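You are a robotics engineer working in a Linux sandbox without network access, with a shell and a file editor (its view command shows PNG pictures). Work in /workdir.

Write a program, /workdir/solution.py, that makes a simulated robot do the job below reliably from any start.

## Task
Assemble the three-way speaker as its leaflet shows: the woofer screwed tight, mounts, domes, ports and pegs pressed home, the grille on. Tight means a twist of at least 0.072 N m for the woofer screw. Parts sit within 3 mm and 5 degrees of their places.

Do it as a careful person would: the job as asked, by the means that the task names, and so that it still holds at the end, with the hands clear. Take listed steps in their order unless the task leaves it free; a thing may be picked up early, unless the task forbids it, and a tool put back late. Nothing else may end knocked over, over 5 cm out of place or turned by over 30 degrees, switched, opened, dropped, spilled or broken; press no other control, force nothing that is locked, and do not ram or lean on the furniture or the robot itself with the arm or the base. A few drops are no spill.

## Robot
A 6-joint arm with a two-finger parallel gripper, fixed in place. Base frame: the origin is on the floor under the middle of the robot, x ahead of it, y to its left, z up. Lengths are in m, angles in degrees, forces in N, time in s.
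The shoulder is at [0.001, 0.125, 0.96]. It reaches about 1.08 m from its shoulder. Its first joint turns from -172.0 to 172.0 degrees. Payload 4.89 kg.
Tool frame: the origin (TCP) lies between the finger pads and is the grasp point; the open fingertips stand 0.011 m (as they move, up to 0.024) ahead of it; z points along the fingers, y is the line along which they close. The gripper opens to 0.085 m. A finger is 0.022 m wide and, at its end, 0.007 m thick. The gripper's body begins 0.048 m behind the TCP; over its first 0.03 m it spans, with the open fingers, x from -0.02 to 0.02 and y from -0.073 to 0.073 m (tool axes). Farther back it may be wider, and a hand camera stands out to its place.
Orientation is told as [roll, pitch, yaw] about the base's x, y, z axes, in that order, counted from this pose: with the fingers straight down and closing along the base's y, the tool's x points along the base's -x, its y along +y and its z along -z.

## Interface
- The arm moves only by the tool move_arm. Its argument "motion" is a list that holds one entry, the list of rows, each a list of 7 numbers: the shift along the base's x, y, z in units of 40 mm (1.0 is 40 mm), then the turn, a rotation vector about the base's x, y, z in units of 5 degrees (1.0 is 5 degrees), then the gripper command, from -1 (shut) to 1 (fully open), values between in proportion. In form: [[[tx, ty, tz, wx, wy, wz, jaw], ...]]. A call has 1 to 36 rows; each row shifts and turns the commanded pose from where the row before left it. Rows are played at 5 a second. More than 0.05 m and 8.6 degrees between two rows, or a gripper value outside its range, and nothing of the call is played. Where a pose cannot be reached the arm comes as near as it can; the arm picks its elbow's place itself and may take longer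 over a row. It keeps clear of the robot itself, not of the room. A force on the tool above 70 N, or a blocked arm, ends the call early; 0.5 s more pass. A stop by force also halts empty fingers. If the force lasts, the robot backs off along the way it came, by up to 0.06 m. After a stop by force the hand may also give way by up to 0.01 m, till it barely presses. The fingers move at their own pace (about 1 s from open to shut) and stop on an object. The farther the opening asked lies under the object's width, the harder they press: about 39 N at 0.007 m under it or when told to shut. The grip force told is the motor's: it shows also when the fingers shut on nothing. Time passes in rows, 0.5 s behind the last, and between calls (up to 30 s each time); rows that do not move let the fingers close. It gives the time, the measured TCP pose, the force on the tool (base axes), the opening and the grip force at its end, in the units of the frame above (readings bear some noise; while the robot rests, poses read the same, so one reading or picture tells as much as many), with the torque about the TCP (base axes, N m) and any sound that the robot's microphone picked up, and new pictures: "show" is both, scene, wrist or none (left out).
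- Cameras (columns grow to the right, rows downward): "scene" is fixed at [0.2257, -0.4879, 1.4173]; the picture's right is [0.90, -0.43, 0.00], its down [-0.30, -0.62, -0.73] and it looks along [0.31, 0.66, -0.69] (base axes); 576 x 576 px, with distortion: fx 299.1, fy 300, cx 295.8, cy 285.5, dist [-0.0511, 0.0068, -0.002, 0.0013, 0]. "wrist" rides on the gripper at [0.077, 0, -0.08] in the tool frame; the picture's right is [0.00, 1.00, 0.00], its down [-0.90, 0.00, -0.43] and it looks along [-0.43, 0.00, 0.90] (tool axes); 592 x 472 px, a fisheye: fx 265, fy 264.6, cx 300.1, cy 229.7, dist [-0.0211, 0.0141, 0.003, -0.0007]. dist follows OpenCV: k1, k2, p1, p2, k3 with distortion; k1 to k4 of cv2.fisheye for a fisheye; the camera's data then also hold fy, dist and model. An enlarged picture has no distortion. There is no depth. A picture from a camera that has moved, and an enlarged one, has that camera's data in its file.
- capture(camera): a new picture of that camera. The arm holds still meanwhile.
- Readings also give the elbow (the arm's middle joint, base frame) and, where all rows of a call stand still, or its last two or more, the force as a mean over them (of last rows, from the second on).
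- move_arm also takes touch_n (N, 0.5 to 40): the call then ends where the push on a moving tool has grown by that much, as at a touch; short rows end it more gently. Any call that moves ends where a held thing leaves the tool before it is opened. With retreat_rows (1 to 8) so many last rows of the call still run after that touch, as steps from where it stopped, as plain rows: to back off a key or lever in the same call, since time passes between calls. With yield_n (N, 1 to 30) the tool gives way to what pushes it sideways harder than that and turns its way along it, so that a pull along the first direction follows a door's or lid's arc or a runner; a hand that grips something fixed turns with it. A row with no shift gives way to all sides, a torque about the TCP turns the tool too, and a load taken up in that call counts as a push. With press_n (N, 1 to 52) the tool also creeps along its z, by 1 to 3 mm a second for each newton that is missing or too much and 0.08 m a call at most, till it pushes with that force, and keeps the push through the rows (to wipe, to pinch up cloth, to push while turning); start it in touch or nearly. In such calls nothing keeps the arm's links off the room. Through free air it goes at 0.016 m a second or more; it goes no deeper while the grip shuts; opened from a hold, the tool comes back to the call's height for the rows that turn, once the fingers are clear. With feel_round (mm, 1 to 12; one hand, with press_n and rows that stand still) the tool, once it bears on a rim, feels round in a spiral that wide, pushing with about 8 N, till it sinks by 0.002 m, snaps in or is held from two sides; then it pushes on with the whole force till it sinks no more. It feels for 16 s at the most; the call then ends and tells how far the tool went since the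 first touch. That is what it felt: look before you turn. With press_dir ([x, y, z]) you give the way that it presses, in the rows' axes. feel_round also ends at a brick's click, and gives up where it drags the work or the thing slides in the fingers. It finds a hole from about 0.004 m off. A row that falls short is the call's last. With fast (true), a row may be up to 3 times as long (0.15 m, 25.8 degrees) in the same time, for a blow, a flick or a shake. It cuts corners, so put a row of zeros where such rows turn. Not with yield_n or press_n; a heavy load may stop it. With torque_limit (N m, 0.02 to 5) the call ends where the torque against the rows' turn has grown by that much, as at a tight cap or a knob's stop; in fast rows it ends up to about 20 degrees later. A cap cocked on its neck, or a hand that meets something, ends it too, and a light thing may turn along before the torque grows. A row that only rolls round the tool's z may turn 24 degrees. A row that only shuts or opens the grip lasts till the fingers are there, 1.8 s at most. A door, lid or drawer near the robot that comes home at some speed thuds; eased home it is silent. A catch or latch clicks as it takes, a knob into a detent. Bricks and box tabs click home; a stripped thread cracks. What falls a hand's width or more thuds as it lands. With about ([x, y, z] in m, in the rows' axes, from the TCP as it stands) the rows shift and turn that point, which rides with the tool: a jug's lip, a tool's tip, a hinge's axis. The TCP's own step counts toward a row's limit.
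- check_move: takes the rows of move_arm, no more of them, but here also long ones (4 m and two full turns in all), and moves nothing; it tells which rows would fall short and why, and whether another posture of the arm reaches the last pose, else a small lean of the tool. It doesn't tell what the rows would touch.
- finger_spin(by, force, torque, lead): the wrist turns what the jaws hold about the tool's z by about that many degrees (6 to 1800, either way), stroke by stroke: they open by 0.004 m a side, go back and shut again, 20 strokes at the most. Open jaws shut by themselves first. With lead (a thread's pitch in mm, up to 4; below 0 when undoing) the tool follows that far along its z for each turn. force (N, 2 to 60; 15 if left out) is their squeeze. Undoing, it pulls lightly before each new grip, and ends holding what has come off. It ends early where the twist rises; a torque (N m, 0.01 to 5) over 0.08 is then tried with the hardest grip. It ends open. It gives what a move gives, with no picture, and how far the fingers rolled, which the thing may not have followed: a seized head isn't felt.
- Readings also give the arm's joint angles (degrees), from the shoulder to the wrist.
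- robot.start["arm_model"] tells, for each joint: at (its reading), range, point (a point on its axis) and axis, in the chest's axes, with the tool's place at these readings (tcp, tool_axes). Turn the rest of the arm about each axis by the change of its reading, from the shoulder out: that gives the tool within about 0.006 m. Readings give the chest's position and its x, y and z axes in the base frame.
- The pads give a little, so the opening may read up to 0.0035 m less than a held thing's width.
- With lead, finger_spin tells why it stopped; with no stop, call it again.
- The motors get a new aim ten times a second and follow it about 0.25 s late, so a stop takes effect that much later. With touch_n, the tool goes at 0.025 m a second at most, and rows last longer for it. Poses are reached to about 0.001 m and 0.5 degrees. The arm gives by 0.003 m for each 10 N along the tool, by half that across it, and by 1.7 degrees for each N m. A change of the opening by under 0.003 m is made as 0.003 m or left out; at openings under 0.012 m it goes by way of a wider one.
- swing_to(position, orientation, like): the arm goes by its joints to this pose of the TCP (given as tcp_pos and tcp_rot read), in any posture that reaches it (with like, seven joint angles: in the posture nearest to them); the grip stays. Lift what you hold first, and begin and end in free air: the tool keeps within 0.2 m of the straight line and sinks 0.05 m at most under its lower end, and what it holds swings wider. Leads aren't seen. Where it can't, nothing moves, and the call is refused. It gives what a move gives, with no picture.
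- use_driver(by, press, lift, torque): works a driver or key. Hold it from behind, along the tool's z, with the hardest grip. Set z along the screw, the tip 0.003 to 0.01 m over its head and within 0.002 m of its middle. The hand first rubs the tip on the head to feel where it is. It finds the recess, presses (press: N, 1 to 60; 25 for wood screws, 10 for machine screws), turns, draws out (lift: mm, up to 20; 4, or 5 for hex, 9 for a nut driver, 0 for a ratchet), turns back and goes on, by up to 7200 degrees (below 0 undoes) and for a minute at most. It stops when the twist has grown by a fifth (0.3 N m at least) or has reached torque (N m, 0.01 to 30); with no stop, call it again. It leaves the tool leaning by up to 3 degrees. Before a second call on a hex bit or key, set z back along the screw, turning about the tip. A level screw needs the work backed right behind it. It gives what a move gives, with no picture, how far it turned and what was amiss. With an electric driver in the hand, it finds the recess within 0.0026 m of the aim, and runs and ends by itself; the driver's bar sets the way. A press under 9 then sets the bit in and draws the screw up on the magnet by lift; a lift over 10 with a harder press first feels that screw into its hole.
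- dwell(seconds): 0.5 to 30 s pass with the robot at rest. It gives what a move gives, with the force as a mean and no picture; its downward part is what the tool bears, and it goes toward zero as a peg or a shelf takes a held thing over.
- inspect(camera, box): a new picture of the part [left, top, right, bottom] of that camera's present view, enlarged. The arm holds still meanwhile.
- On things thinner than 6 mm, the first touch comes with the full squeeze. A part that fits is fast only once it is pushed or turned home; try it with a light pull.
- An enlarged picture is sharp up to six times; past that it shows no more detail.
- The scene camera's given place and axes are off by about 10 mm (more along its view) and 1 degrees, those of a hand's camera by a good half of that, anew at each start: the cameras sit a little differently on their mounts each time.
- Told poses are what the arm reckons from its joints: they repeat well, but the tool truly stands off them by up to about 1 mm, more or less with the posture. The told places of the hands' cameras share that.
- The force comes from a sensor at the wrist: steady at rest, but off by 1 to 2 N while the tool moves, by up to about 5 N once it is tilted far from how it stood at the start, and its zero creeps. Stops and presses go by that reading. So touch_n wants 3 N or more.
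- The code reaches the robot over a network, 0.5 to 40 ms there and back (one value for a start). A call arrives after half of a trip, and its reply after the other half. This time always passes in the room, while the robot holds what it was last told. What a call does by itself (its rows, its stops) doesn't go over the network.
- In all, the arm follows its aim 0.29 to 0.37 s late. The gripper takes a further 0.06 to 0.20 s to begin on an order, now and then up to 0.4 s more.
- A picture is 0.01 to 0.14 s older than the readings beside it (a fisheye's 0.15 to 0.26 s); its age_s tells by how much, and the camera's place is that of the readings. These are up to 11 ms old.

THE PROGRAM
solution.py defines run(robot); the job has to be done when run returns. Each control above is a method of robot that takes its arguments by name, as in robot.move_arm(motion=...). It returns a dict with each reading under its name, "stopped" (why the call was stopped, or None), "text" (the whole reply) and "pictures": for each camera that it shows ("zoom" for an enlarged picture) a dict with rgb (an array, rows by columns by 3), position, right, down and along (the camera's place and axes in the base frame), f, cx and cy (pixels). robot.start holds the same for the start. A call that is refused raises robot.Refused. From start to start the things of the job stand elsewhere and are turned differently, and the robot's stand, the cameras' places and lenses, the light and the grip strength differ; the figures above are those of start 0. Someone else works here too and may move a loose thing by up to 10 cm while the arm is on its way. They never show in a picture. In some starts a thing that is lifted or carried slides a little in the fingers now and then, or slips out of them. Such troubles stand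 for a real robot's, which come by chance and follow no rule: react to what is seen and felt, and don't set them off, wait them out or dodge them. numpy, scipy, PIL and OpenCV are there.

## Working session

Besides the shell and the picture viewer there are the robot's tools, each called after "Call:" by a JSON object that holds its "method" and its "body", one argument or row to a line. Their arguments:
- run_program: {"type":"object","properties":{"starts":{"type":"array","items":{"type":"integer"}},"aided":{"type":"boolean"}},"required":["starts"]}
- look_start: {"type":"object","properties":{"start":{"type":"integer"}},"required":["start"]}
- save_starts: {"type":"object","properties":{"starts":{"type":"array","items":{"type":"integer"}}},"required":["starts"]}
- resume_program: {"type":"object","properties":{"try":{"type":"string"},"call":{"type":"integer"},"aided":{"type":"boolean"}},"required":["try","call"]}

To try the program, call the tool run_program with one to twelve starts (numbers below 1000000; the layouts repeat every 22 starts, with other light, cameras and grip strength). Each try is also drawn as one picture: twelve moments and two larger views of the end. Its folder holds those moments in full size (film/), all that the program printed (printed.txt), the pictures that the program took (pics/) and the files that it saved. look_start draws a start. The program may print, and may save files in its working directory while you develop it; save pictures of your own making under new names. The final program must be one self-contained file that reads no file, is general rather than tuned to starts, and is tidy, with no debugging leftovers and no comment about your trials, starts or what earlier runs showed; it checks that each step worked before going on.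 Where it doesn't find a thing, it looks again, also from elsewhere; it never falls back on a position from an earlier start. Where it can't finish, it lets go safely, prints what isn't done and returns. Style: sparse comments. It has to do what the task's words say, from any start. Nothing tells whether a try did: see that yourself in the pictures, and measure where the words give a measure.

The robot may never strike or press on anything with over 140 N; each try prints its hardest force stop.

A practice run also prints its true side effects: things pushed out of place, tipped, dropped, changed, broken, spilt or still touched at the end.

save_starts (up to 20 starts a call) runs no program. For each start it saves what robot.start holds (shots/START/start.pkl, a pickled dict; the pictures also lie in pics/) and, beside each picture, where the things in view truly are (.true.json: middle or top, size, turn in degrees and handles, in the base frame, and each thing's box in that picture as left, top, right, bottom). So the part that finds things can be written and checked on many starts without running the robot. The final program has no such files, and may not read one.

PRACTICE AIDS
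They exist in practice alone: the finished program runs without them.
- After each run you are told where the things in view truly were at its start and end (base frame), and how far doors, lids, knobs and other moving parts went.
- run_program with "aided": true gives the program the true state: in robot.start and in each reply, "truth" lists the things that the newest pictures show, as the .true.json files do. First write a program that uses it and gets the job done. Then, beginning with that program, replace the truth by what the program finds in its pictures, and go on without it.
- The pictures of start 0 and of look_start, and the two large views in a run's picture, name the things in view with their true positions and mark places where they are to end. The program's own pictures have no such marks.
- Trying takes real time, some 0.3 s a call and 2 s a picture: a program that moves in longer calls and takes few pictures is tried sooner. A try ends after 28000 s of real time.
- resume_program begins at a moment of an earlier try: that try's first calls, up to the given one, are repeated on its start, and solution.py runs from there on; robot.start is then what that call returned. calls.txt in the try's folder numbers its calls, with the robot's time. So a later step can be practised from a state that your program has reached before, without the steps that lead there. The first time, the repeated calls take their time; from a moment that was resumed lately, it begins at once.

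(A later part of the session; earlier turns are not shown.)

```bash
cd /workdir; ls; wc -l src/*; cat build.py; cat resume.py; cat e4.py
```

```text
E1.pkl
__pycache__
build.py
collect.py
data
dbg.py
dev.py
drop.py
e1.py
e2.py
e3.py
e4.py
held.pkl
lg
lib.py
mont.py
o1
o2
o2.npy
old
p1.py
pics
resume.py
runs
shots
show.py
show_truth.py
solution.py
src
start0
stress.py
sub.py
t1.py
t10.py
t11.py
t12.py
t13.py
t14.py
t15.py
t16.py
t17.py
t18.py
t19.py
t2.py
t20.py
t21.py
t22.py
t23.py
t24.py
t25.py
t26.py
t27.py
t28.py
t29.py
t3.py
t30.py
t31.py
t32.py
t33.py
t34.py
t35.py
t36.py
t37.py
t38.py
t39.py
t4.py
t40.py
t41.py
t42.py
t43.py
t44.py
t45.py
t46.py
t47.py
t48.py
t49.py
t5.py
t50.py
t51.py
t52.py
t53.py
t54.py
t55.py
t56.py
t57.py
t58.py
t59.py
t6.py
t60.py
t61.py
t62.py
t63.py
t64.py
t65.py
t66.py
t67.py
t68.py
t69.py
t7.py
t70.py
t71.py
t72.py
t73.py
t74.py
t75.py
t76.py
t77.py
t78.py
t79.py
t8.py
t80.py
t81.py
t82.py
t83.py
t84.py
t85.py
t86.py
t87.py
t88.py
t9.py
tr
tumbled_truth.pkl
v
x1.py
      0 src/__pycache__
    135 src/a_base.py
    176 src/b_shapes.py
    236 src/c_vision.py
    102 src/d_kit.py
    117 src/e_arm.py
    404 src/f_bench.py
    377 src/g_plan.py
    164 src/h_drive.py
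    623 src/i_job.py
   2334 total
import glob,sys,re
text=''.join(open(f).read() for f in sorted(glob.glob('/workdir/src/[a-w]_*.py')))
if 'final' in sys.argv:
    text=''.join(l for l in text.splitlines(True) if not l.lstrip().startswith('DEBUG'))
    assert 'DEBUG' not in text
else:
    text=text.replace("\nUP = ","\nimport sys; sys.path.insert(0,'/workdir'); from dbg import DEBUG\nUP = ",1)
    for a in sys.argv[1:]: text+=open(a).read()
open('/workdir/solution.py','w').write(text); compile(text,'solution.py','exec')
"resume.py RUN NN [steps to do]: builds solution.py so that it goes on from that checkpoint; prints the call number."
import sys,pickle,os,subprocess,re
run,nn=sys.argv[1],int(sys.argv[2]); todo=sys.argv[3] if len(sys.argv)>3 else ':'
exp='/workdir/'+sys.argv[4] if len(sys.argv)>4 else '/none'
d=f'/workdir/runs/{run}'; S=run.split('start')[1]
st=f'{d}/start.pkl' if os.path.exists(f'{d}/start.pkl') else f'/workdir/shots/{S}/start.pkl'
state=pickle.load(open(f'{d}/state{nn:02d}.pkl','rb'))
open('/tmp/shim.py','w').write(f'''

def run(robot):
    import pickle,os
    class Proxy:
        start=pickle.load(open({st!r},'rb'))
        def __getattr__(s,k): return getattr(robot,k)
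    job=Job(Proxy()); steps=job.steps(); arm=job.arm
    s=pickle.load(open('{d}/state{nn:02d}.pkl','rb'))
    arm.lens.tint,arm.lens.correction,arm.lens.gain=s['lens']; arm.biases=s['biases']; arm.lens.mount=s.get('mount',CAMERA_MOUNT); arm.opening=s['opening']
    arm.read(robot.dwell(seconds=0.5)); arm.aim=arm.T
    kinds={{k.name:k for k in [CABINET,*BLOCKS,*PARTS]}}
    b=object.__new__(Bench); b.things=[]
    for name,T,seat in s['things']:
        if seat is not None: seat=min((x[3] for x in steps if x[2].name==name),key=lambda x:norm(x-seat))
        b.things.append(Thing(kinds[name],T,seat))
    b.cabinet=b.things[0]; b.base=arm.kinematics.base; b.top=s['top']; b.frame=s['frame']; b.depth=s['depth']
    
    b.filled=np.unpackbits(s['bits'])[:np.prod(s['shape'])].reshape(s['shape']).astype(bool); b.measure_clutter()
    job.bench=b; job.planner=Planner(arm.kinematics,b)
    DEBUG.begin(job)
    if os.path.exists({exp!r}): exec(open({exp!r}).read(),dict(globals(),job=job,arm=arm,bench=b,robot=robot)); return
    job.work(steps[-s['left']:], slice(*[int(x) if x else None for x in {todo!r}.split(':')]))
''')
subprocess.run(['python3','build.py','/tmp/shim.py'])
t=open('solution.py').read()
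t=t.replace("def work(self, steps):","def work(self, steps, part=slice(None)):\n        later=steps[part.stop:] if part.stop else []; steps=steps[part]; DEBUG.later=len(later)")
open('solution.py','w').write(t)
print([l.strip() for l in open(f'{d}/calls.txt') if re.match(r'\d+ [\d.]+ s',l) and abs(float(l.split()[1])-state['time'])<0.11], state['time'])
thing=bench.loose(PEG)[0]; bench.things.remove(thing); job.last_seen=[vec(0.72,0.44,0.9)]
arm.opening=0.025
steps=job.steps()
for t in bench.things:
    if t.seat is not None: t.seat=min((x[3] for x in steps if x[2] is t.kind),key=lambda x:norm(x-t.seat))
job.work(steps[-2:])wc: src/__pycache__: Is a directory
```

```bash
cd /workdir; cat src/g_plan.py
```

```text
# ---------------------------------------------------------------- planning

HOVER = 0.06
NUDGE = 0.035
STEEPEST = 68 * DEGREE
SPINS = np.arange(24) * 15 * DEGREE
# Spots on the pads, in mm from their side and from their tip, and the cost of so small a bite.
BITES = {11: 0, 7: 0.08, 4.5: 0.25, 3.7: 0.4, 3: 0.55, 2.4: 0.9, 1.2: 1.6, 0: 2.6}
USUAL_SPOTS = [(11, bite) for bite in (11, 7, 4.5, 3.7, 3)] + [(bite, bite) for bite in (7, 4.5, 3)]
ALL_SPOTS = list(product((11, 7, 4.5, 3, 2.4), (7, 4.5, 3.7, 3, 2.4))) + list(product((11, 7, 4.5, 3), (1.2, 0)))


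@dataclass(eq=False)
class Grasp:
    G: np.ndarray               # the tool's pose in the thing's frame
    width: float
    opening: float
    cost: float


def pad_on(point, rotation, opening, across=0.0, depth=0.0):
    """The tool pose that has a spot of the pads, counted from the middle of their tips, at this point."""
    return pose(rotation, point - rotation @ vec(across, 0, fingertip(opening) - depth))


def tilted(angle):
    """The hand leaning by this angle; its camera is on the lower side where the angle is positive."""
    return turn(vec(0, -angle, 0)) @ FINGERS_DOWN


def lowest_point(tool, opening):
    points, radii = hand_balls(opening)
    return (apply(tool, points)[..., 2] - radii).min(-1)


def way_out(tools):
    """The steepest way up that lies in the plane of the pads."""
    closing = tools[..., :3, 1]
    return unit(UP - closing * closing[..., 2:])


def symmetries(shape):
    return spun(np.arange(shape.symmetry) * 2 * math.pi / shape.symmetry if shape.symmetry else SPINS)


def endwise_holds(kind):
    """(point, width, rotation, cost, contacts) for taking a lying part by its two ends, also somewhat askew."""
    shape = kind.shape
    for side, skew, tilt in product((90, -90), (0, 9, -9, 17, -17, 26, -26), np.arange(-7, 8) * 7.5):
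        rotation = kind.rests[0][:3, :3].T @ turn(UP * (side + skew) * DEGREE) @ tilted(tilt * DEGREE)
        closing = rotation[:, 1]
        low, high = (sign * (shape.profile @ (norm(closing[:2]), sign * closing[2])).max() / 1000 for sign in (-1, 1))
        point = shape.middle + closing * ((low + high) / 2 - shape.middle @ closing)
        ends = shape.middle + np.outer((-1, 1), kind.rests[0][0, :3] * shape.height / 2)
        yield point, round(float(high - low), 4), rotation, 0.4 + 0.02 * abs(skew), ends


@cache
def grasps(kind, awkward=False):
    """Grasps that suit the fitting of a part, or awkward ones that will do to fetch it out of a corner."""
    shape, turned = kind.shape, isinstance(kind.shape, Lathe)
    tilts = np.arange(-21, 22) * 7.5 * DEGREE if turned else np.arange(-7, 8) * 6 * DEGREE
    twirls = SPINS[:6] if shape.symmetry == 4 else [0.0]
    grips = [*kind.grips, *kind.spare_grips] if awkward else kind.grips
    holds = [(UP * height, width, turn(UP * twirl) @ tilted(tilt), 0.3 * (tilt < -0.2), [UP * height])
             for (height, width), tilt, twirl in product(grips, tilts, twirls)]
    if awkward and turned and shape.height > shape.width:
        holds += endwise_holds(kind)
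    spots = sorted({(side * (11 - edge), depth, BITES[edge] + BITES[depth])
                    for (edge, depth), side in product(ALL_SPOTS if awkward else USUAL_SPOTS, (1, -1))})
    found = []
    for (point, width, rotation, cost, contacts), (slack, slack_cost) in product(holds, ((0.011, 0), (0.005, 0.7))):
        opening = round(width + slack, 4)
        Gs = np.array([pad_on(point, rotation, width, across / 1000, depth / 1000) for across, depth, _ in spots])
        shut, spread = ((shape.distance(apply(Gs, points)) - radii).min(1)
                        for points, radii in map(hand_balls, (width, opening)))
        x, _, z = np.moveaxis(apply(inverse(Gs), contacts), -1, 0)
        bite = np.minimum(PAD_WIDTH / 2 - np.abs(x), fingertip(width) + 0.0012 - z).min(1)
        found += [Grasp(G, width, opening, cost + slack_cost + spot[2])
                  for G, spot, free in zip(Gs, spots, (spread > 0.0012) & (shut > -0.0008) & (bite > 0.001)) if free]
    return found


def blindness(grasp):
    """The cost of a grasp with which the camera sees the part's hole too nearly edge on."""
    eye = (grasp.G @ CAMERA_MOUNT)[:3, 3]
    return 3 * ramp(angle_between(eye, UP), 66 * DEGREE, 86 * DEGREE)


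class Planner:
    def __init__(self, kinematics, bench):
        self.kinematics, self.bench, self.home = kinematics, bench, bench.cabinet.centre
        self.spurned = []       # grasps with which the present step has gone wrong

    def gaps(self, tools, joints, opening, skip=(), load=None, cap=0.01):
        """For each tool pose, how near the hand, its load and the wrist come to anything but the bench top."""
        points, radii = hand_balls(opening)
        if load is not None:
            points, radii = np.vstack([points, load]), np.r_[radii, np.zeros(len(load))]
        points = np.concatenate([apply(tools, points), self.kinematics.balls(joints)], 1)
        radii = np.r_[radii, self.kinematics.BALL_RADII]
        return self.bench.clearance(points, radii, skip, cap), (points[..., 2] - radii).min(1) - self.bench.top

    def prices(self, tools, openings, skip=(), touching=False, rise=HOVER):
        """The cost of working at each tool pose with the fingers at these openings; infinite where it can't be."""
        shape, tools = tools.shape[:-2], tools.reshape(-1, 4, 4)
        costs = np.full(len(tools), np.inf)
        lean = angle_between(tools[:, :3, 2], -UP)
        joints, ok = self.kinematics.solve(tools)
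        raised, reachable = self.kinematics.solve(shifted(tools, rise * way_out(tools)))
        ok &= (lean < STEEPEST) & reachable
        floor = -0.0003 if touching else 0.001
        ok[ok] = lowest_point(tools[ok], min(openings)) > self.bench.top + floor
        costs[ok] = (0.5 * (lean / (45 * DEGREE)) ** 2 + 0.6 * ramp(joints[:, 2], 35 * DEGREE, 14 * DEGREE)
                     + 2 * np.abs(tools[:, 2, 1]))[ok]
        for opening in sorted(openings, reverse=True):
            for part in np.array_split(np.flatnonzero(ok), ok.sum() // 1500 + 1) if ok.any() else ():
                around, above = self.gaps(tools[part], joints[part], opening, skip, cap=0.006)
                ok[part] = (around > 0.0004) & (above > floor)
                costs[part] += (0.6 * ramp(around, 0.006, 0.0004) + 0.6 * ramp(around, 0.0018, 0.0004)
                                + 0.2 * ramp(above, 0.003, 0.001) * (not touching))
        if ok.any():
            wrists = self.kinematics.balls(np.array([joints[ok], (joints + raised)[ok] / 2, raised[ok]]))
            room = self.bench.clearance(wrists, self.kinematics.BALL_RADII, skip, cap=0.012).min(0)
            costs[ok] += np.where(room > 0.0004, 1.5 * ramp(room, 0.012, 0.0004), np.inf)
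        return np.where(ok, costs, np.inf).reshape(shape)

    def table(self, options, poses, thing, rise=HOVER):
        """Prices for each of these grasps with the thing at each of these poses."""
        costs = np.full((len(options), len(poses)), np.inf)
        for openings in {(grasp.width, grasp.opening) for grasp in options}:
            rows = [k for k, grasp in enumerate(options) if (grasp.width, grasp.opening) == openings]
            tools = poses @ np.array([options[k].G for k in rows])[:, None]
            costs[rows] = self.prices(tools, openings, [thing], thing.kind is SCREW, rise)
        return costs

    def effort(self, A, tools):
        travel = np.abs(self.kinematics.solve(tools)[0] - self.kinematics.solve(A)[0])
        return 0.08 * travel.max(-1) + 0.02 * travel.sum(-1)

    def picks(self, thing, here, awkward=False):
        """(grasp, cost, the thing's pose as the grasp has it) for every way of taking a thing, cheapest first."""
        options, T = grasps(thing.kind, awkward), thing.T
        if thing.lying:
            T = pose(axes(T[:3, 2], -UP), T[:3, 3])
        poses = T @ symmetries(thing.kind.shape)
        costs = self.table(options, poses, thing) + self.effort(here, poses @ np.array([g.G for g in options])[:, None])
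        for failure in self.spurned:
            costs[[abs(g.width - failure.width) < 0.002 and gap(g.G, failure.G)[1] < 0.2 for g in options]] += 0.5
        found = [(grasp, row.min() + grasp.cost, poses[row.argmin()]) for grasp, row in zip(options, costs)]
        return sorted((entry for entry in found if np.isfinite(entry[1])), key=second)

    def seatings(self, kind, seat):
        """The poses in which a part may be let go over its seat, and the cost of each."""
        cabinet = self.bench.cabinet.T
        poses = [cabinet @ pose(position=seat + UP * rise) @ symmetries(kind.shape) for rise in kind.release]
        return np.concatenate(poses), np.repeat(0.8 * np.arange(len(poses)), len(poses[0]))

    def transfer(self, thing, picks, targets, target_costs):
        """The cheapest (pick, cost, target) that takes a thing to one of the target poses, or None."""
        best = None
        for first in range(0, len(picks), 40):
            batch = picks[first:first + 40]
            if best and batch[0][1] > best[1]:
                break
            costs = self.table([pick[0] for pick in batch], targets, thing, thing.kind.travel + 0.02) + target_costs
            for (grasp, cost, start), row in zip(batch, costs):
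                if np.isfinite(row.min()):
                    row = row + cost + self.effort(start @ grasp.G, targets @ grasp.G)
                    if not best or row.min() < best[1]:
                        best = (grasp, cost, start), row.min(), targets[row.argmin()]
        return best

    def parking(self, thing, count=9):
        """Free places on the bench, within easy reach and not far from the thing."""
        bench, radius = self.bench, thing.kind.shape.radius
        spots = bench.spots(0.02, radius + 0.02)
        room = bench.clearance(spots[:, None] + UP * 0.012, radius, [thing], cap=0.08)
        costs = (-25 * room + 2 * norm(spots - thing.centre) + 3 * norm(spots - bench.cabinet.centre)
                 + 4 * np.abs(norm(level(spots - bench.base)) - 0.66) + 0.5 * ~bench.holds(spots, 0.1))
        costs[(room < 0.012) | (norm(level(spots - thing.centre)) < 0.03)] = np.inf
        while count and np.isfinite(costs.min()):
            spot, count = spots[costs.argmin()], count - 1
            costs[norm(spots - spot) < 0.07] = np.inf
            yield spot

    def restings(self, kind, spot, anyhow):
        """Poses in which a part can be put down at a spot: those that suit its fitting, and then any other."""
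        toward, yaws = azimuth(self.bench.base - spot), (0, 45, -45, 90, -90) + (135, -135, 180) * anyhow
        for rest in kind.rests[:3 if anyhow else 1 if kind.rests[0][2, 2] < 0.7 else 2]:
            rest = shifted(rest, -level(apply(rest, kind.shape.middle)))
            for yaw in yaws if kind.shape.symmetry or abs(rest[2, 2]) < 0.7 else (0,):
                yield spun(toward + yaw * DEGREE, spot + UP * 0.0005) @ rest

    def direct(self, thing, seat, here):
        picks = [(grasp, cost + blindness(grasp), T) for grasp, cost, T in self.picks(thing, here)]
        return self.transfer(thing, sorted(picks, key=second), *self.seatings(thing.kind, seat))

    def relay(self, thing, picks, seat=None):
        """A transfer to a free place; with a seat, its cost includes that of going on from there to the seat."""
        plans, before = [], thing.T
        slants, costs = vec(*(angle_between(pick[0].G[:3, 2], UP) for pick in picks)), vec(*map(second, picks))
        drop = UP * 0.004 * (thing.kind is SCREW and before[2, 2] < -0.7)
        for spot in self.parking(thing) if picks else ():
            for T in self.restings(thing.kind, spot + drop, seat is None):
                poses, leans = T @ symmetries(thing.kind.shape), np.abs(slants - angle_between(T[:3, 2], -UP))
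                apt = np.sort(np.argsort(costs + 9 * ramp(leans, 45 * DEGREE, 90 * DEGREE))[:40])
                plan = self.transfer(thing, [picks[k] for k in apt], poses, np.zeros(len(poses)))
                if plan and seat is None:
                    return plan
                if plan:
                    thing.T = T
                    onward, thing.T = self.direct(thing, seat, plan[2] @ plan[0][0].G), before
                    plans += [(plan[0], 0.5 * plan[1] + onward[1], plan[2])] if onward else []
            if len(plans) > 3 and min(map(second, plans)) < 2.8 + 0.08 * len(plans):
                break
        return min(plans, key=second, default=None)

    def course(self, thing, seat, here, patience):
        """The next transfer for a thing and whether it leads to the seat; a relay has to save more than `patience`."""
        plan = self.direct(thing, seat, here)
        if plan and plan[1] < 2.5 + patience:
            return plan, True
        picks = self.picks(thing, here)
        if not picks or picks[0][1] > 1.5:
            picks = self.picks(thing, here, awkward=True)
        relay = self.relay(thing, picks, seat)
        if plan and (not relay or plan[1] < relay[1] + patience):
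            return plan, True
        return relay or self.relay(thing, picks), False

    def graspable(self, thing, here, cost):
        picks = self.picks(thing, here, awkward=True)
        return bool(picks) and picks[0][1] < cost

    def nudge(self, thing, here):
        """The tool poses between which the shut fingers slide the cabinet a little way off a thing, or None."""
        bench, cabinet, before = self.bench, self.bench.cabinet, self.bench.cabinet.T
        fitted = [other for other in bench.things if other.seat is not None or other is cabinet]
        G = np.array([pad_on(np.zeros(3), tilted(tilt * DEGREE), 0.0) for tilt in (0, 20, -20, 40, -40)])
        points, radii = hand_balls(0.0)
        for cost, way in product((2.2, 4), heading(SPINS[::6]) @ before[:3, :3].T):
            rear = cabinet.centre + way * (((cabinet.skin - cabinet.centre) @ way).min() - 0.028) + UP * 0.02
            starts = (spun(SPINS, rear)[:, None] @ G).reshape(-1, 4, 4)
            slacks = (cabinet.distance(apply(starts, points)) - radii).min(1)
            ends, costs = shifted(starts, np.outer(slacks + NUDGE, way)), self.prices(starts, [0.0])
            track = cabinet.skin + way * np.linspace(0.012, NUDGE + 0.005, 3)[:, None, None]
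            room = bench.clearance(track, 0.0, [*fitted, thing]).min()
            bench.move_cabinet(shifted(before, way * (NUDGE + 0.003)))
            costs += self.prices(ends, [0.0]) + self.effort(here, starts)
            helps = (room > 0.003 and norm(cabinet.centre - self.home) < NUDGE + 0.01 and np.isfinite(costs.min())
                     and self.graspable(thing, here, cost))
            bench.move_cabinet(before)
            if helps:
                return starts[costs.argmin()], ends[costs.argmin()]
        return None

    def shove(self, thing, here):
        """The tool poses between which the shut fingers push a thing out into the open."""
        bench, options, skin = self.bench, [], thing.skin[::5]
        G = np.array([pad_on(np.zeros(3), tilted(tilt * DEGREE), 0.0, across / 1000)
                      for tilt, across in product((0, 6, -6, 12, -12, 20, -20, 30, -30), (0, 4, -4, 7, -7, 10, -10))])
        G = shifted(G, np.outer(bench.top + 0.0012 - lowest_point(G, 0.0), UP))
        tightest = min(bench.clearance(skin, 0.0, [thing]), 0) - 0.0005
        for yaw, length in product(np.arange(120) * 3 * DEGREE, (0.025, 0.045, 0.065)):
            way = heading(yaw + math.pi / 2)
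            track = skin + way * np.linspace(0.005, length, 6)[:, None, None]
            room = bench.clearance(track, 0.0, [thing], cap=0.025)
            if room.min() > tightest and bench.holds(track[-1], 0.02).all():
                rear = ((thing.centre - skin) @ way).max() + 0.014
                stops = level(thing.centre) + way * np.linspace(-rear - 0.005, length - rear, 4)[:, None]
                tools = spun(yaw, stops)[:, None] @ G
                x, _, z = np.moveaxis(apply(inverse(tools[0]), skin), -1, 0)
                met = np.mean((np.abs(x) < PAD_WIDTH / 2) & (z < fingertip(0.0) - 0.0005), 1)
                costs = self.prices(tools, [0.0], [thing]).max(0) + self.effort(here, tools[0]) - 200 * room[-1]
                costs += 10 * length + 20 * max(norm(level(stops[-1] - bench.base)) - 0.85, 0)
                costs += np.where(met > 0.2, 2 * ramp(met, 0.7, 0.2), np.inf)
                options.append((tools[[0, -1], costs.argmin()], costs.min()))
        options = sorted((option for option in options if np.isfinite(option[1])), key=second)
        if not options:
            raise Trouble(f"the {thing.kind.name} cannot be got at")
        for (start, end), _ in options[:60:4]:
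            push = (end - start)[:3, 3]
            before, thing.T = thing.T, shifted(thing.T, push - 0.005 * unit(push))
            freed, thing.T = self.graspable(thing, end, 2.2), before
            if freed:
                return start, end
        return max(options, key=lambda option: gap(*option[0])[0] - 0.005 * option[1])[0]

    def viewpoint(self, target, distance, here, opening, skip=(), load=None, unlike=()):
        """A tool pose from which the camera has a clear view of the target, unlike that from some other places."""
        rays = np.array([UP * math.cos(tilt) + heading(bearing) * math.sin(tilt)
                         for tilt, bearing in product(vec(8, 22, 36, 50) * DEGREE, SPINS[::2])])
        sight = target + rays[:, None] * np.linspace(0.03, distance, 14)[:, None]
        costs = 1.5 * angle_between(rays, UP) + 3 * (self.bench.clearance(sight, 0.004, skip) < 0)
        for eye in unlike:
            costs += 2.5 * ramp(angle_between(rays, eye - target), 35 * DEGREE, 15 * DEGREE)
        farther = vec(0, 0.05, 0.12)[:, None, None]
        cameras = pose(axes(-rays[:, None], heading(SPINS[::2])), (target + rays * (distance + farther))[:, :, None])
        tools = (cameras @ inverse(CAMERA_MOUNT)).reshape(-1, 4, 4)
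        joints, ok = self.kinematics.solve(tools)
        ok[ok] = np.minimum(*self.gaps(tools[ok], joints[ok], opening, skip, load, cap=0.03)) > 0.02
        costs = np.broadcast_to(costs[:, None] + 15 * farther, cameras.shape[:3]).ravel()
        costs = np.where(ok, costs + 2 * self.effort(here, tools), np.inf)
        if not ok.any():
            raise Trouble("no place to look from")
        return tools[costs.argmin()]

    def route(self, A, B, opening, skip=(), load=None, upright=None):
        """The tool's poses, row by row, on a free way from A to B; `upright` is a tool axis to keep near plumb."""
        def raised(T, height, pull):
            return shifted(T, UP * max(height - T[2, 3], 0) + pull * unit(level(self.bench.base - T[:3, 3])))

        def least_gaps(tools):
            return np.minimum(*self.gaps(tools, self.kinematics.solve(tools)[0], opening, skip, load, cap=0.035))

        def roomier(T):
            options = shifted(T, 0.04 * unit(heading(SPINS[::2]) + UP * vec(0.2, 1)[:, None, None]).reshape(-1, 3))
            return options[np.where(self.kinematics.solve(options)[1], least_gaps(options), -1).argmax()]

        def ways():
            heights = self.bench.top + vec(0.1, 0.14, 0.18, 0.23, 0.29, 0.36, 0.44)
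            yield A, B
            for h in heights:
                yield A, raised(A, h, 0), raised(B, h, 0), B
            for pull, h in product((0.06, 0.14, 0.25), heights):
                yield (A, raised(A, min(h, A[2, 3] + 0.04), 0), raised(A, h, pull), raised(B, h, pull),
                       raised(B, min(h, B[2, 3] + 0.04), 0), B)
            for (C, D), pull, h in product([(roomier(A), roomier(B))], (0, 0.14), heights):
                yield A, C, raised(C, h, pull), raised(D, h, pull), D, B

        ends, judged = least_gaps(np.array([A, B])), []
        for way in ways():
            path = self.kinematics.path(way)
            gaps = least_gaps(path)
            away = [norm(path[:, :3, 3] - T[:3, 3]) + 0.1 * gap(path, T)[1] for T in (A, B)]
            near_ends = np.minimum(*(end - 0.3 * abs(end) - 0.001 + 0.2 * run for end, run in zip(ends, away)))
            margin = np.where(gaps >= near_ends, 0.03, gaps).min()
            if upright is not None and angle_between(path[:, :3, :3] @ upright, UP).max() > 25 * DEGREE:
                margin = min(margin, 0.006)
            if not self.kinematics.solve(path[np.minimum(*away) > 0.06])[1].all():
                margin = min(margin, 0.004)
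            if margin > 0.022:
                return path
            judged.append((path, margin))
        path, margin = max(judged, key=second)
        if margin < min(0.003, ends.min() - 0.003):
            raise Trouble("no free way")
        return path

    def bearing(self, frames, opening, here, skip=(), frame_costs=0.0):
        """The tool pose in which the fingertips bear on the origin of one of these level frames."""
        G = np.array([pad_on(np.zeros(3), tilted(tilt), opening, np.sign(tilt) * PAD_WIDTH / 2)
                      for tilt in vec(0, 12, -12, 22, -22, 32, -32, 42, -42) * DEGREE])
        tools = frames @ G[:, None]
        costs = (self.prices(shifted(tools, UP * 0.003), [opening], skip, rise=0.035) + self.effort(here, tools)
                 + 3 * angle_between(tools[..., :3, 2], -UP) + frame_costs)
        if not np.isfinite(costs.min()):
            raise Trouble("the fingertips cannot be brought to bear")
        return tools.reshape(-1, 4, 4)[costs.argmin()]

    def stroke(self, screw, foot, opening):
        """The tool pose, fingertips at a screw's foot, from which it turns the farthest clockwise, and how far."""
        yaws, options = -np.arange(48) * 7.5 * DEGREE, []
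        for tilt in vec(0, 6, -6, 10, -10, 14, -14, 19, -19, 24, -24) * DEGREE:
            G = pad_on(np.zeros(3), tilted(tilt), opening, np.sign(tilt) * (PAD_WIDTH / 2 - 0.0025))
            tools = spun(yaws, foot - UP * lowest_point(G, opening)) @ G
            free = np.isfinite(self.prices(shifted(tools, UP * 0.0025), [opening], [screw], rise=0.025))
            runs = [np.argmin(np.r_[np.roll(free, -first), False]) for first in range(len(free))]
            sweep = (max(runs) - 1) * 7.5 * DEGREE
            options.append(((tools[np.argmax(runs)], sweep), min(sweep, 2.0) - 2.5 * abs(tilt) - 9 * (sweep < 0.5)))
        (tool, sweep), _ = max(options, key=second)
        if sweep < 0.5:
            raise Trouble("the screw cannot be reached to turn it")
        return tool, sweep
```

```bash
cd /workdir; sed -n 1,420p src/i_job.py
```

```text
# ---------------------------------------------------------------- looking over the bench

class Survey:
    """The first look round, from above everything that can stand on the bench."""
    HEADROOM = 0.285
    # The camera's place (outward, leftward, above the cabinet) and the side of the hand that it is turned to.
    STATIONS = [(-0.06, 0, 0.34, -40), (-0.08, -0.17, 0.32, -100), (-0.1, 0, 0.42, 180), (-0.22, 0, 0.32, 180),
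                (-0.08, 0.17, 0.32, 100), (-0.06, 0, 0.34, 40)]

    def __init__(self, arm):
        self.arm, self.base = arm, arm.kinematics.base
        self.ceiling, self.wides, self.zooms = max(arm.T[2, 3], 1.05), [], []

    def visit(self, target, offset, side):
        arm, inward = self.arm, unit(level(self.base - target))
        for back in np.arange(0, 0.4, 0.02):
            eye = target + offset + back * inward
            tool = pose(axes(target - eye, heading(side - math.pi / 2)), eye) @ inverse(CAMERA_MOUNT)
            start, tool = (shifted(T, UP * max(self.ceiling - lowest_point(T, MAX_OPENING), 0)) for T in (arm.T, tool))
            if arm.kinematics.solve(tool)[1]:
                arm.glide(arm.kinematics.path([arm.T, start, tool]))
                return True
        return False

    def record(self, target, offset, side):
        if self.visit(target, offset, side):
            self.wides.append(self.arm.wide())
            self.zooms.append(self.arm.zoom(target, 0.175))

    def spot_cabinet(self, view):
        self.arm.lens.tint = mat_tint([{"rgb": view.rgb}])
        for guess, quality in cabinet_poses(view)[:3]:
            if quality > 0.4:
                zoom = self.arm.zoom(apply(guess, UP * CABINET.shape.height), 0.2)
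                T, quality = max((fit(CABINET.shape, guess @ spun(half_turn), [zoom], on_plane(0.004, 0.02, 0.008))
                                  for half_turn in (0, math.pi)), key=second)
                if quality > 0.65:
                    return T
        return None

    def find_cabinet(self):
        T, ahead = self.spot_cabinet(self.arm.wide()), azimuth(self.arm.T[:3, 3] - self.base)
        for bearing in ahead + vec(0, 30, -30, 60, -60, 15, -15, 90, -90) * DEGREE:
            way = heading(bearing)
            if T is None and self.visit(self.base + 0.8 * way - 0.2 * UP, 0.5 * UP - 0.28 * way, bearing + math.pi):
                T = self.spot_cabinet(self.arm.wide())
        if T is None:
            raise Trouble("the cabinet was not found")
        return T

    def run(self):
        T = self.find_cabinet()
        self.ceiling = T[2, 3] + self.HEADROOM
        top = apply(T, UP * CABINET.shape.height)
        ahead = azimuth(top - self.base)
        for out, left, up, side in self.STATIONS:
            self.record(top, turn(UP * ahead) @ vec(out, left, up), ahead + side * DEGREE)
        self.arm.lens.tint = mat_tint([{"rgb": view.rgb} for view in self.wides])
        T = calibrate(self.zooms + self.wides, CABINET.shape, T, 0.012)
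        bench = Bench(Thing(CABINET, T), self.base, self.wides)
        for tile in bench.tiles():
            way, far = unit(level(tile - self.base)), norm(level(tile - self.base)) > 0.8
            offset, side = (UP * 0.43, 35) if far else (UP * 0.41 - 0.06 * way, 180)
            self.record(tile, offset, azimuth(way) + side * DEGREE)
        views = self.zooms + self.wides
        bench = Bench(Thing(CABINET, calibrate(views, CABINET.shape, T, 0.003)), self.base, self.wides)
        bench.detect([GRILLE, *BLOCKS], views)
        bench.detect(PARTS, views)
        bench.carve(views)
        return bench, views


# ---------------------------------------------------------------- the job

class Job:
    TRIES = 12

    def __init__(self, robot):
        self.arm, self.setbacks = Arm(robot), (Trouble, robot.Refused)
        self.bench = self.planner = None
        self.held = self.grasp = self.G = None
        self.last_seen, self.tried, self.cabinet_checked = [], [], False

    # Getting about and looking

    def cargo(self):
        """The things to leave out of clearance checks, and the points of what is held in the tool's frame."""
        if not self.held:
            return (), None
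        skin = self.held.kind.shape.skin
        return [self.held], apply(inverse(self.G), skin[::len(skin) // 300 + 1])

    def travel(self, B, opening=None):
        arm = self.arm
        opening = arm.opening if opening is None else opening
        arm.grip(min(opening, arm.opening))
        upright = self.G[2, :3] if self.held and self.held.kind.shape.symmetry else None
        arm.glide(self.planner.route(arm.T, B, round(arm.width, 3), *self.cargo(), upright))
        arm.grip(opening)

    def face(self, target, distance, opening=None, unlike=()):
        """Brings the camera to where it has a clear view of the target."""
        width = round(self.arm.width, 3) if opening is None else opening
        self.travel(self.planner.viewpoint(target, distance, self.arm.T, width, *self.cargo(), unlike), opening)

    def survey(self):
        self.bench, views = Survey(self.arm).run()
        self.planner = Planner(self.arm.kinematics, self.bench)
        DEBUG("survey", [(t.kind.name, t.centre) for t in self.bench.things], self.arm.lens.correction[:3, 3])
        self.gauge_height(views)

    def gauge_height(self, views):
        """Touches the cabinet's top, and brings the camera into agreement with the fingertips."""
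        arm, bench, opening = self.arm, self.bench, 0.02
        spots = apply(bench.cabinet.T, [(0.015, y, CABINET.shape.height) for y in (0.056, -0.056)])
        tool = self.planner.bearing(spun(SPINS, spots[:, None]).reshape(-1, 4, 4), opening, arm.T)
        self.travel(shifted(tool, UP * 0.05), opening)
        views = [*views, arm.wide(), arm.zoom(bench.cabinet.centre + UP * 0.038, 0.13)]
        left = arm.lower(shifted(tool, -UP * 0.009), 4, gently=(0.014, 0.0))
        height = lowest_point(arm.T, opening) - CABINET.shape.height
        arm.shift(UP * 0.05)
        if not left or abs(height - bench.top) > 0.007:
            raise Trouble("the cabinet's top was not felt where it was seen")
        T = calibrate(views, CABINET.shape, bench.cabinet.T, 0.003, height)
        DEBUG("height", height - bench.top, arm.lens.correction[:3, 3] * 1000, rotvec_of(arm.lens.correction[:3, :3]) / DEGREE, arm.lens.gain, arm.lens.mount[:3, 3] * 1000)
        for thing in bench.things:
            thing.T = shifted(thing.T, UP * (height - bench.top))
        bench.cabinet.T, bench.top = T, height

    def look_over(self, place, distance):
        """Pictures of a patch of the bench."""
        target = level(place) + UP * (self.bench.board_under(place[None])[0] + 0.01)
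        with suppress(Trouble):
            self.face(target, distance, MAX_OPENING)
        return [self.arm.zoom(target, 0.15), self.arm.wide()]

    def close_up(self, thing, margin):
        radius = 1.5 * thing.kind.shape.radius + margin
        return self.arm.wide() if thing.kind is GRILLE else self.arm.zoom(thing.centre, radius)

    def verify(self, thing):
        """Looks at a thing from three sides, and tells whether it is there."""
        centre, views = thing.centre, []
        for _ in range(3):
            with suppress(Trouble):
                self.face(centre, 0.19 + 1.2 * thing.kind.shape.radius, unlike=[view.eye for view in views])
                views.append(self.close_up(thing, 0.025))
        thing.views = views[-2:]
        return len(views) > 1 and self.bench.fit_anyhow(thing, views)

    def adopt(self, candidates, count, least=-math.inf):
        """Verifies so many of the likeliest candidates till one is there; places tried before count for less."""
        def near(thing, places):
            reach = 0.008 + 0.4 * min(thing.kind.shape.radius, 0.04)
            return sum(norm(level(thing.centre - place)) < reach for place in places)

        first = len(self.tried)
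        for thing, score in sorted(((thing, score - 0.4 * near(thing, self.tried)) for thing, score in candidates),
                                   key=second, reverse=True):
            if score > least and len(self.tried) < first + count and not near(thing, self.tried[first:]):
                self.tried.append(thing.centre)
                self.bench.things.append(thing)
                if self.verify(thing):
                    self.bench.unclutter([thing])
                    return True
                self.bench.things.remove(thing)
        return False

    def look_for(self, kind, places, origin):
        """Looks at one place after the other until a missing part shows; then at what might be one, however it lies."""
        bench, suspects = self.bench, []
        for place in places if bench.missing(kind) else ():
            views = self.look_over(place, 0.4 if kind is GRILLE else 0.3)
            if self.adopt(bench.matches(kind, views), 2, 0.4):
                return True
            suspects += [(thing, score - min(norm(level(thing.centre - origin)), 0.25))
                         for thing, score in bench.suspects(kind, views)]
        return self.adopt(suspects, 3 + len(places) // 3)

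    def review(self, place):
        """Finds the loose parts round a place anew if they have been moved."""
        bench, views = self.bench, self.look_over(place, 0.33)
        for thing in [thing for kind in PARTS for thing in bench.loose(kind)]:
            shown = bench.best_views(thing, views, 1)
            if shown and norm(thing.centre - place) < 0.14 + thing.kind.shape.radius:
                if bench.refit(thing, shown, 0.0015, 0.02)[1] < (0.18 if thing.kind is SCREW else 0.35):
                    DEBUG("review: gone", thing.kind.name, thing.centre)
                    bench.things.remove(thing)
        bench.detect(PARTS, views)

    def search(self, kind):
        """Looks for a lost part where it was last seen, and over the whole bench if no other is at hand."""
        bench, places, self.last_seen = self.bench, self.last_seen, []
        origin = [bench.cabinet.centre, *places][-1]
        self.look_for(kind, places, origin)
        tiles = sorted(bench.tiles(), key=lambda tile: norm(tile - origin))
        if not bench.loose(kind) and not self.look_for(kind, [*tiles, bench.cabinet.centre], origin):
            raise Trouble(f"no loose {kind.name} was found", tries=4)

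    def forget(self, thing):
        self.bench.things.remove(thing)
        self.last_seen.append(thing.centre)

    def examine(self, thing):
        """Corrects the pose of a loose thing from where the camera is, and from the last pictures of it."""
        views = [self.close_up(thing, 0.012), *thing.views]
        T, quality = self.bench.refit(thing, views, 0.002, min(0.08, 0.004 / thing.kind.shape.radius), afresh=True)
        DEBUG.fit("examine", thing, T, quality, views)
        if quality < (0.24 if thing.kind is SCREW else 0.42):
            self.forget(thing)
            raise Trouble(f"the {thing.kind.name} is not where it was")
        thing.T, thing.views = T, views[:2]

    def register(self, views):
        """Corrects the cabinet's pose from close pictures of it and of the woofer in it."""
        bench, before = self.bench, self.bench.cabinet.T
        woofers = [woofer for woofer in bench.seated(WOOFER) if bench.seated(SCREW) or self.held]
        group = Group([(thing.kind.shape, inverse(before) @ thing.T) for thing in [bench.cabinet, *woofers]])
        covers = [thing for thing in bench.things if thing.seat is not None or thing is self.held]
        for slide in (0.001, 0.004):
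            T, quality = fit(group, before, views, on_plane(slide, 5 * slide, 0.0007), covers)
            DEBUG.fit("register", bench.cabinet, T, quality, views, shape=group)
            if quality > 0.55:
                bench.move_cabinet(T)
                return
        if not self.cabinet_checked and (quality < 0.35 or gap(T, before)[0] > 0.0015):
            self.refind_cabinet()
            self.cabinet_checked = gap(bench.cabinet.T, before)[0] < 0.0015
            raise Trouble("the cabinet was not made out")

    def refind_cabinet(self):
        bench = self.bench
        self.arm.shift(UP * 0.04)
        self.face(bench.cabinet.centre + UP * 0.04, 0.34)
        view, before, fits = self.arm.wide(), bench.cabinet.T, []
        seen = sorted(sightings(CABINET, 0, view, lambda spots: np.full(spots.shape[:-1], bench.top)), key=second)
        for T in [before] + [T @ spun(half_turn) for T, _ in seen[-3:] for half_turn in (0, math.pi)]:
            bench.move_cabinet(T)
            covers = [thing for thing in bench.things if thing.seat is not None or thing is self.held]
            fits.append(fit(CABINET.shape, T, [view], on_plane(0.008, 0.05, 0.001), covers))
        T, quality = max(fits, key=second)
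        bench.move_cabinet(T if quality > 0.5 else before)

    def regauge(self, views):
        """Finds how the held thing sits in the fingers."""
        thing, tool = self.held, self.arm.T
        shape, closing = thing.kind.shape, tool[:3, 1]
        thing.T = tool @ inverse(self.G)
        ray, grip = unit(thing.centre - views[0].eye), apply(thing.T, UP * thing.kind.grips[0][0])
        across = unit(np.cross(closing, ray))
        fits = []
        for doubt, (slide, swing) in enumerate(((0.001, 0.008), (0.0015, 0.05), (0.004, 0.22))):
            depth = slide * (0.15 if thing.kind is SCREW else 1)
            twists = freedoms([across * slide, ray * depth, closing * 0.0004],
                              [closing * swing, across * 0.02, ray * 0.02])
            T, quality = fit(shape, thing.T, views, twists, self.bench.neighbours(thing), grip)
            DEBUG.fit("regauge", thing, T, quality, views)
            fits.append((T, quality - 0.06 * doubt))
            if quality > 0.75:
                break
        T, quality = max(fits, key=second)
        if quality < (0.25 if thing.kind is SCREW else 0.4):
            self.park()
            raise Trouble(f"the {thing.kind.name} was not made out in the fingers")
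        thing.T, self.G = T, inverse(T) @ tool

    def study(self, kind, seat):
        """Close pictures of a seat, which correct the poses of the cabinet and of what is held."""
        mouth = apply(self.bench.cabinet.T, seat + UP * kind.travel)
        views = [self.arm.wide() if kind is GRILLE else self.arm.zoom(mouth + UP * 0.01, 0.1)]
        if kind.shape.width < 0.02:
            views.insert(0, self.arm.zoom(mouth + UP * (0.008 + kind.shape.height / 3), 0.025 + kind.shape.height / 2))
        if self.held:
            self.regauge(views)
        self.register(views)
        return views

    def sight(self, thing):
        """Looks at a part in its hole; gives how far it stands above its seat, or None if it is not there."""
        kind, bench = thing.kind, self.bench
        views = self.study(kind, thing.seat)
        cabinet, play = bench.cabinet.T, 0.06 if kind is PEG else np.clip(0.001 / kind.shape.radius, 0.02, 0.03)
        mouth = apply(cabinet, thing.seat + UP * kind.travel)
        twists = on_plane(0.0005, 0.01, 0.003, np.eye(3)[:2] * play)
        upright = cabinet @ pose(axes(UP, cabinet[:3, :3].T @ thing.T[:3, 0]), thing.seat)
        T, quality = thing.T, 0.0
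        for guess in [thing.T] + [shifted(upright, UP * rise) for rise in np.arange(0, kind.travel - 0.001, 0.004)]:
            if quality < 0.68:
                T, quality = max((T, quality), fit(kind.shape, guess, views, twists, bench.neighbours(thing), mouth),
                                 key=second)
        rise, astray = (T - upright)[2, 3], norm(apply(inverse(T), mouth)[:2])
        DEBUG.fit("sight", thing, T, quality, views, "rise", round(rise * 1000, 2), "astray", round(astray * 1000, 2), "tilt", (inverse(cabinet) @ T)[:2, 2] / DEGREE)
        highest = kind.travel - (0.0025 if kind is PEG else 0.0005)
        if quality < (0.3 if kind is SCREW else 0.42) or astray > 0.0025 or not -0.003 < rise < highest:
            return None
        thing.T = T
        return rise

    def confirm(self, thing):
        rise = self.sight(thing)
        if rise is None:
            self.face(thing.centre + UP * thing.kind.shape.height / 2, 0.12 + thing.kind.shape.radius,
                      unlike=[self.eye])
            rise = self.sight(thing)
        if rise is None:
            self.forget(thing)
            raise Trouble(f"the {thing.kind.name} is not in its place")
        return rise

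    @property
    def eye(self):
        return (self.arm.T @ self.arm.lens.mount)[:3, 3]

    # Taking and putting down

    def pick(self, thing, seat, patience):
        """Takes a thing for this seat; gives the pose in which to put it down on the way, if any."""
        arm = self.arm
        if self.bench.perched(thing) and not thing.views and not self.verify(thing):
            self.forget(thing)
            raise Trouble(f"the {thing.kind.name} is not where it was")
        for _ in range(3):
            plan, direct = self.planner.course(thing, seat, arm.T, patience)
            if not plan:
                self.dislodge(thing, seat)
                raise Trouble(f"the {thing.kind.name} could not be taken where it was")
            DEBUG("plan", thing.kind.name, "direct", direct, DEBUG.plan(plan))
            (grasp, _, thing.T), before = plan[0], plan[0][2]
            self.grasp = grasp
            self.travel(shifted(before @ grasp.G, HOVER * way_out(before @ grasp.G)), grasp.opening)
            self.examine(thing)
            shift, angle = gap(before, thing.T)
            if shift < 0.004 and angle < 0.12:
                break
        else:
            self.forget(thing)
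            raise Trouble(f"the {thing.kind.name} does not lie still")
        tool, thing.views = thing.T @ grasp.G, []
        way, air = way_out(tool), lowest_point(tool, grasp.opening) - self.bench.top
        to_bench = thing.kind is SCREW and air < 0.001
        left = arm.lower(shifted(tool, -UP * 0.0015 * to_bench), 4, way)
        if left > 0.0035:
            arm.shift(way * 0.03)
            self.review(thing.centre)
            raise Trouble(f"the fingers met something over the {thing.kind.name}")
        miss = tool[:3, :3].T @ (arm.T[:3, 3] - tool[:3, 3] if not (to_bench and left) else
                                 level(arm.T[:3, 3] - tool[:3, 3]) - UP * air)
        arm.grip(0.0)
        DEBUG("grip", thing.kind.name, "width", arm.width, "miss", miss * 1000, "left", left * 1000, "air", air * 1000)
        if not direct and 0.003 < arm.width < grasp.width - 0.0036:
            grasp = Grasp(grasp.G, arm.width, grasp.opening, 0)
        if abs(arm.width - grasp.width) > 0.0036:
            arm.grip(grasp.opening)
            arm.shift(way * HOVER)
            self.forget(thing)
            raise Trouble(f"the {thing.kind.name} was not gripped")
        self.held, self.grasp, self.G = thing, grasp, grasp.G @ pose(position=miss * (1, 0, 1))
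        arm.shift(way * HOVER)
        return None if direct else plan[2]

    def sweep(self, start, end, force):
        """Pushes with the shut fingers from one pose toward the other."""
        arm = self.arm
        self.travel(shifted(start, UP * HOVER), 0.0)
        if not arm.lower(start, 4):
            arm.move(straight(start, end, 0.004), touch_n=force)
            arm.shift(0.003 * unit((start - end)[:3, 3]))
        arm.shift(UP * HOVER)

    def dislodge(self, thing, seat):
        """Looks closer at a thing that the fingers cannot get at, and makes room round it if that is still so."""
        arm, eyes = self.arm, []
        for _ in range(2):
            self.face(thing.centre, 0.2, unlike=eyes)
            self.examine(thing)
            self.bench.trim(arm.zoom(thing.centre, 0.1))
            eyes.append(self.eye)
        if self.planner.course(thing, seat, arm.T, 0)[0]:
            return
        tools = self.planner.nudge(thing, arm.T)
        DEBUG("nudge", tools and (tools[1] - tools[0])[:3, 3])
        if tools:
            self.sweep(*tools, 25)
            self.refind_cabinet()
            DEBUG("nudged", self.bench.cabinet.centre - self.planner.home)
            return
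        try:
            start, end = self.planner.shove(thing, arm.T)
            self.sweep(start, end, 6)
            thing.T = shifted(thing.T, (end - start)[:3, 3])
        finally:
            self.forget(thing)

    def release(self, rise):
        arm, thing = self.arm, self.held
        thing.T, self.held = arm.T @ inverse(self.G), None
        arm.grip(self.grasp.opening)
        arm.shift(way_out(arm.T) * rise)

    def put_down(self, T):
        thing, tool = self.held, T @ self.G
        self.travel(shifted(tool, way_out(tool) * 0.03))
        self.arm.lower(shifted(tool, -UP * 0.002), 4, way_out(tool))
        self.release(0.05)
        thing.T = shifted(T, UP * (self.bench.top + 0.0005 - apply(T, thing.kind.shape.skin)[:, 2].min()))

    def park(self):
        thing = self.held
        plan = self.planner.relay(thing, [(Grasp(self.G, self.grasp.width, self.grasp.opening, 0), 0, thing.T)])
        plan = plan or self.planner.relay(thing, [(self.grasp, 0, thing.T)])
        if not plan:
            raise Trouble(f"there is no place to put the {thing.kind.name} down")
        self.put_down(plan[2])

    def fetch(self, kind, seat):
        """Takes a part so that it can be put into its seat, by way of a better place where need be."""
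        thing = self.choose(kind, seat)
        for patience in (0.6, 2.0, 9.0):
```

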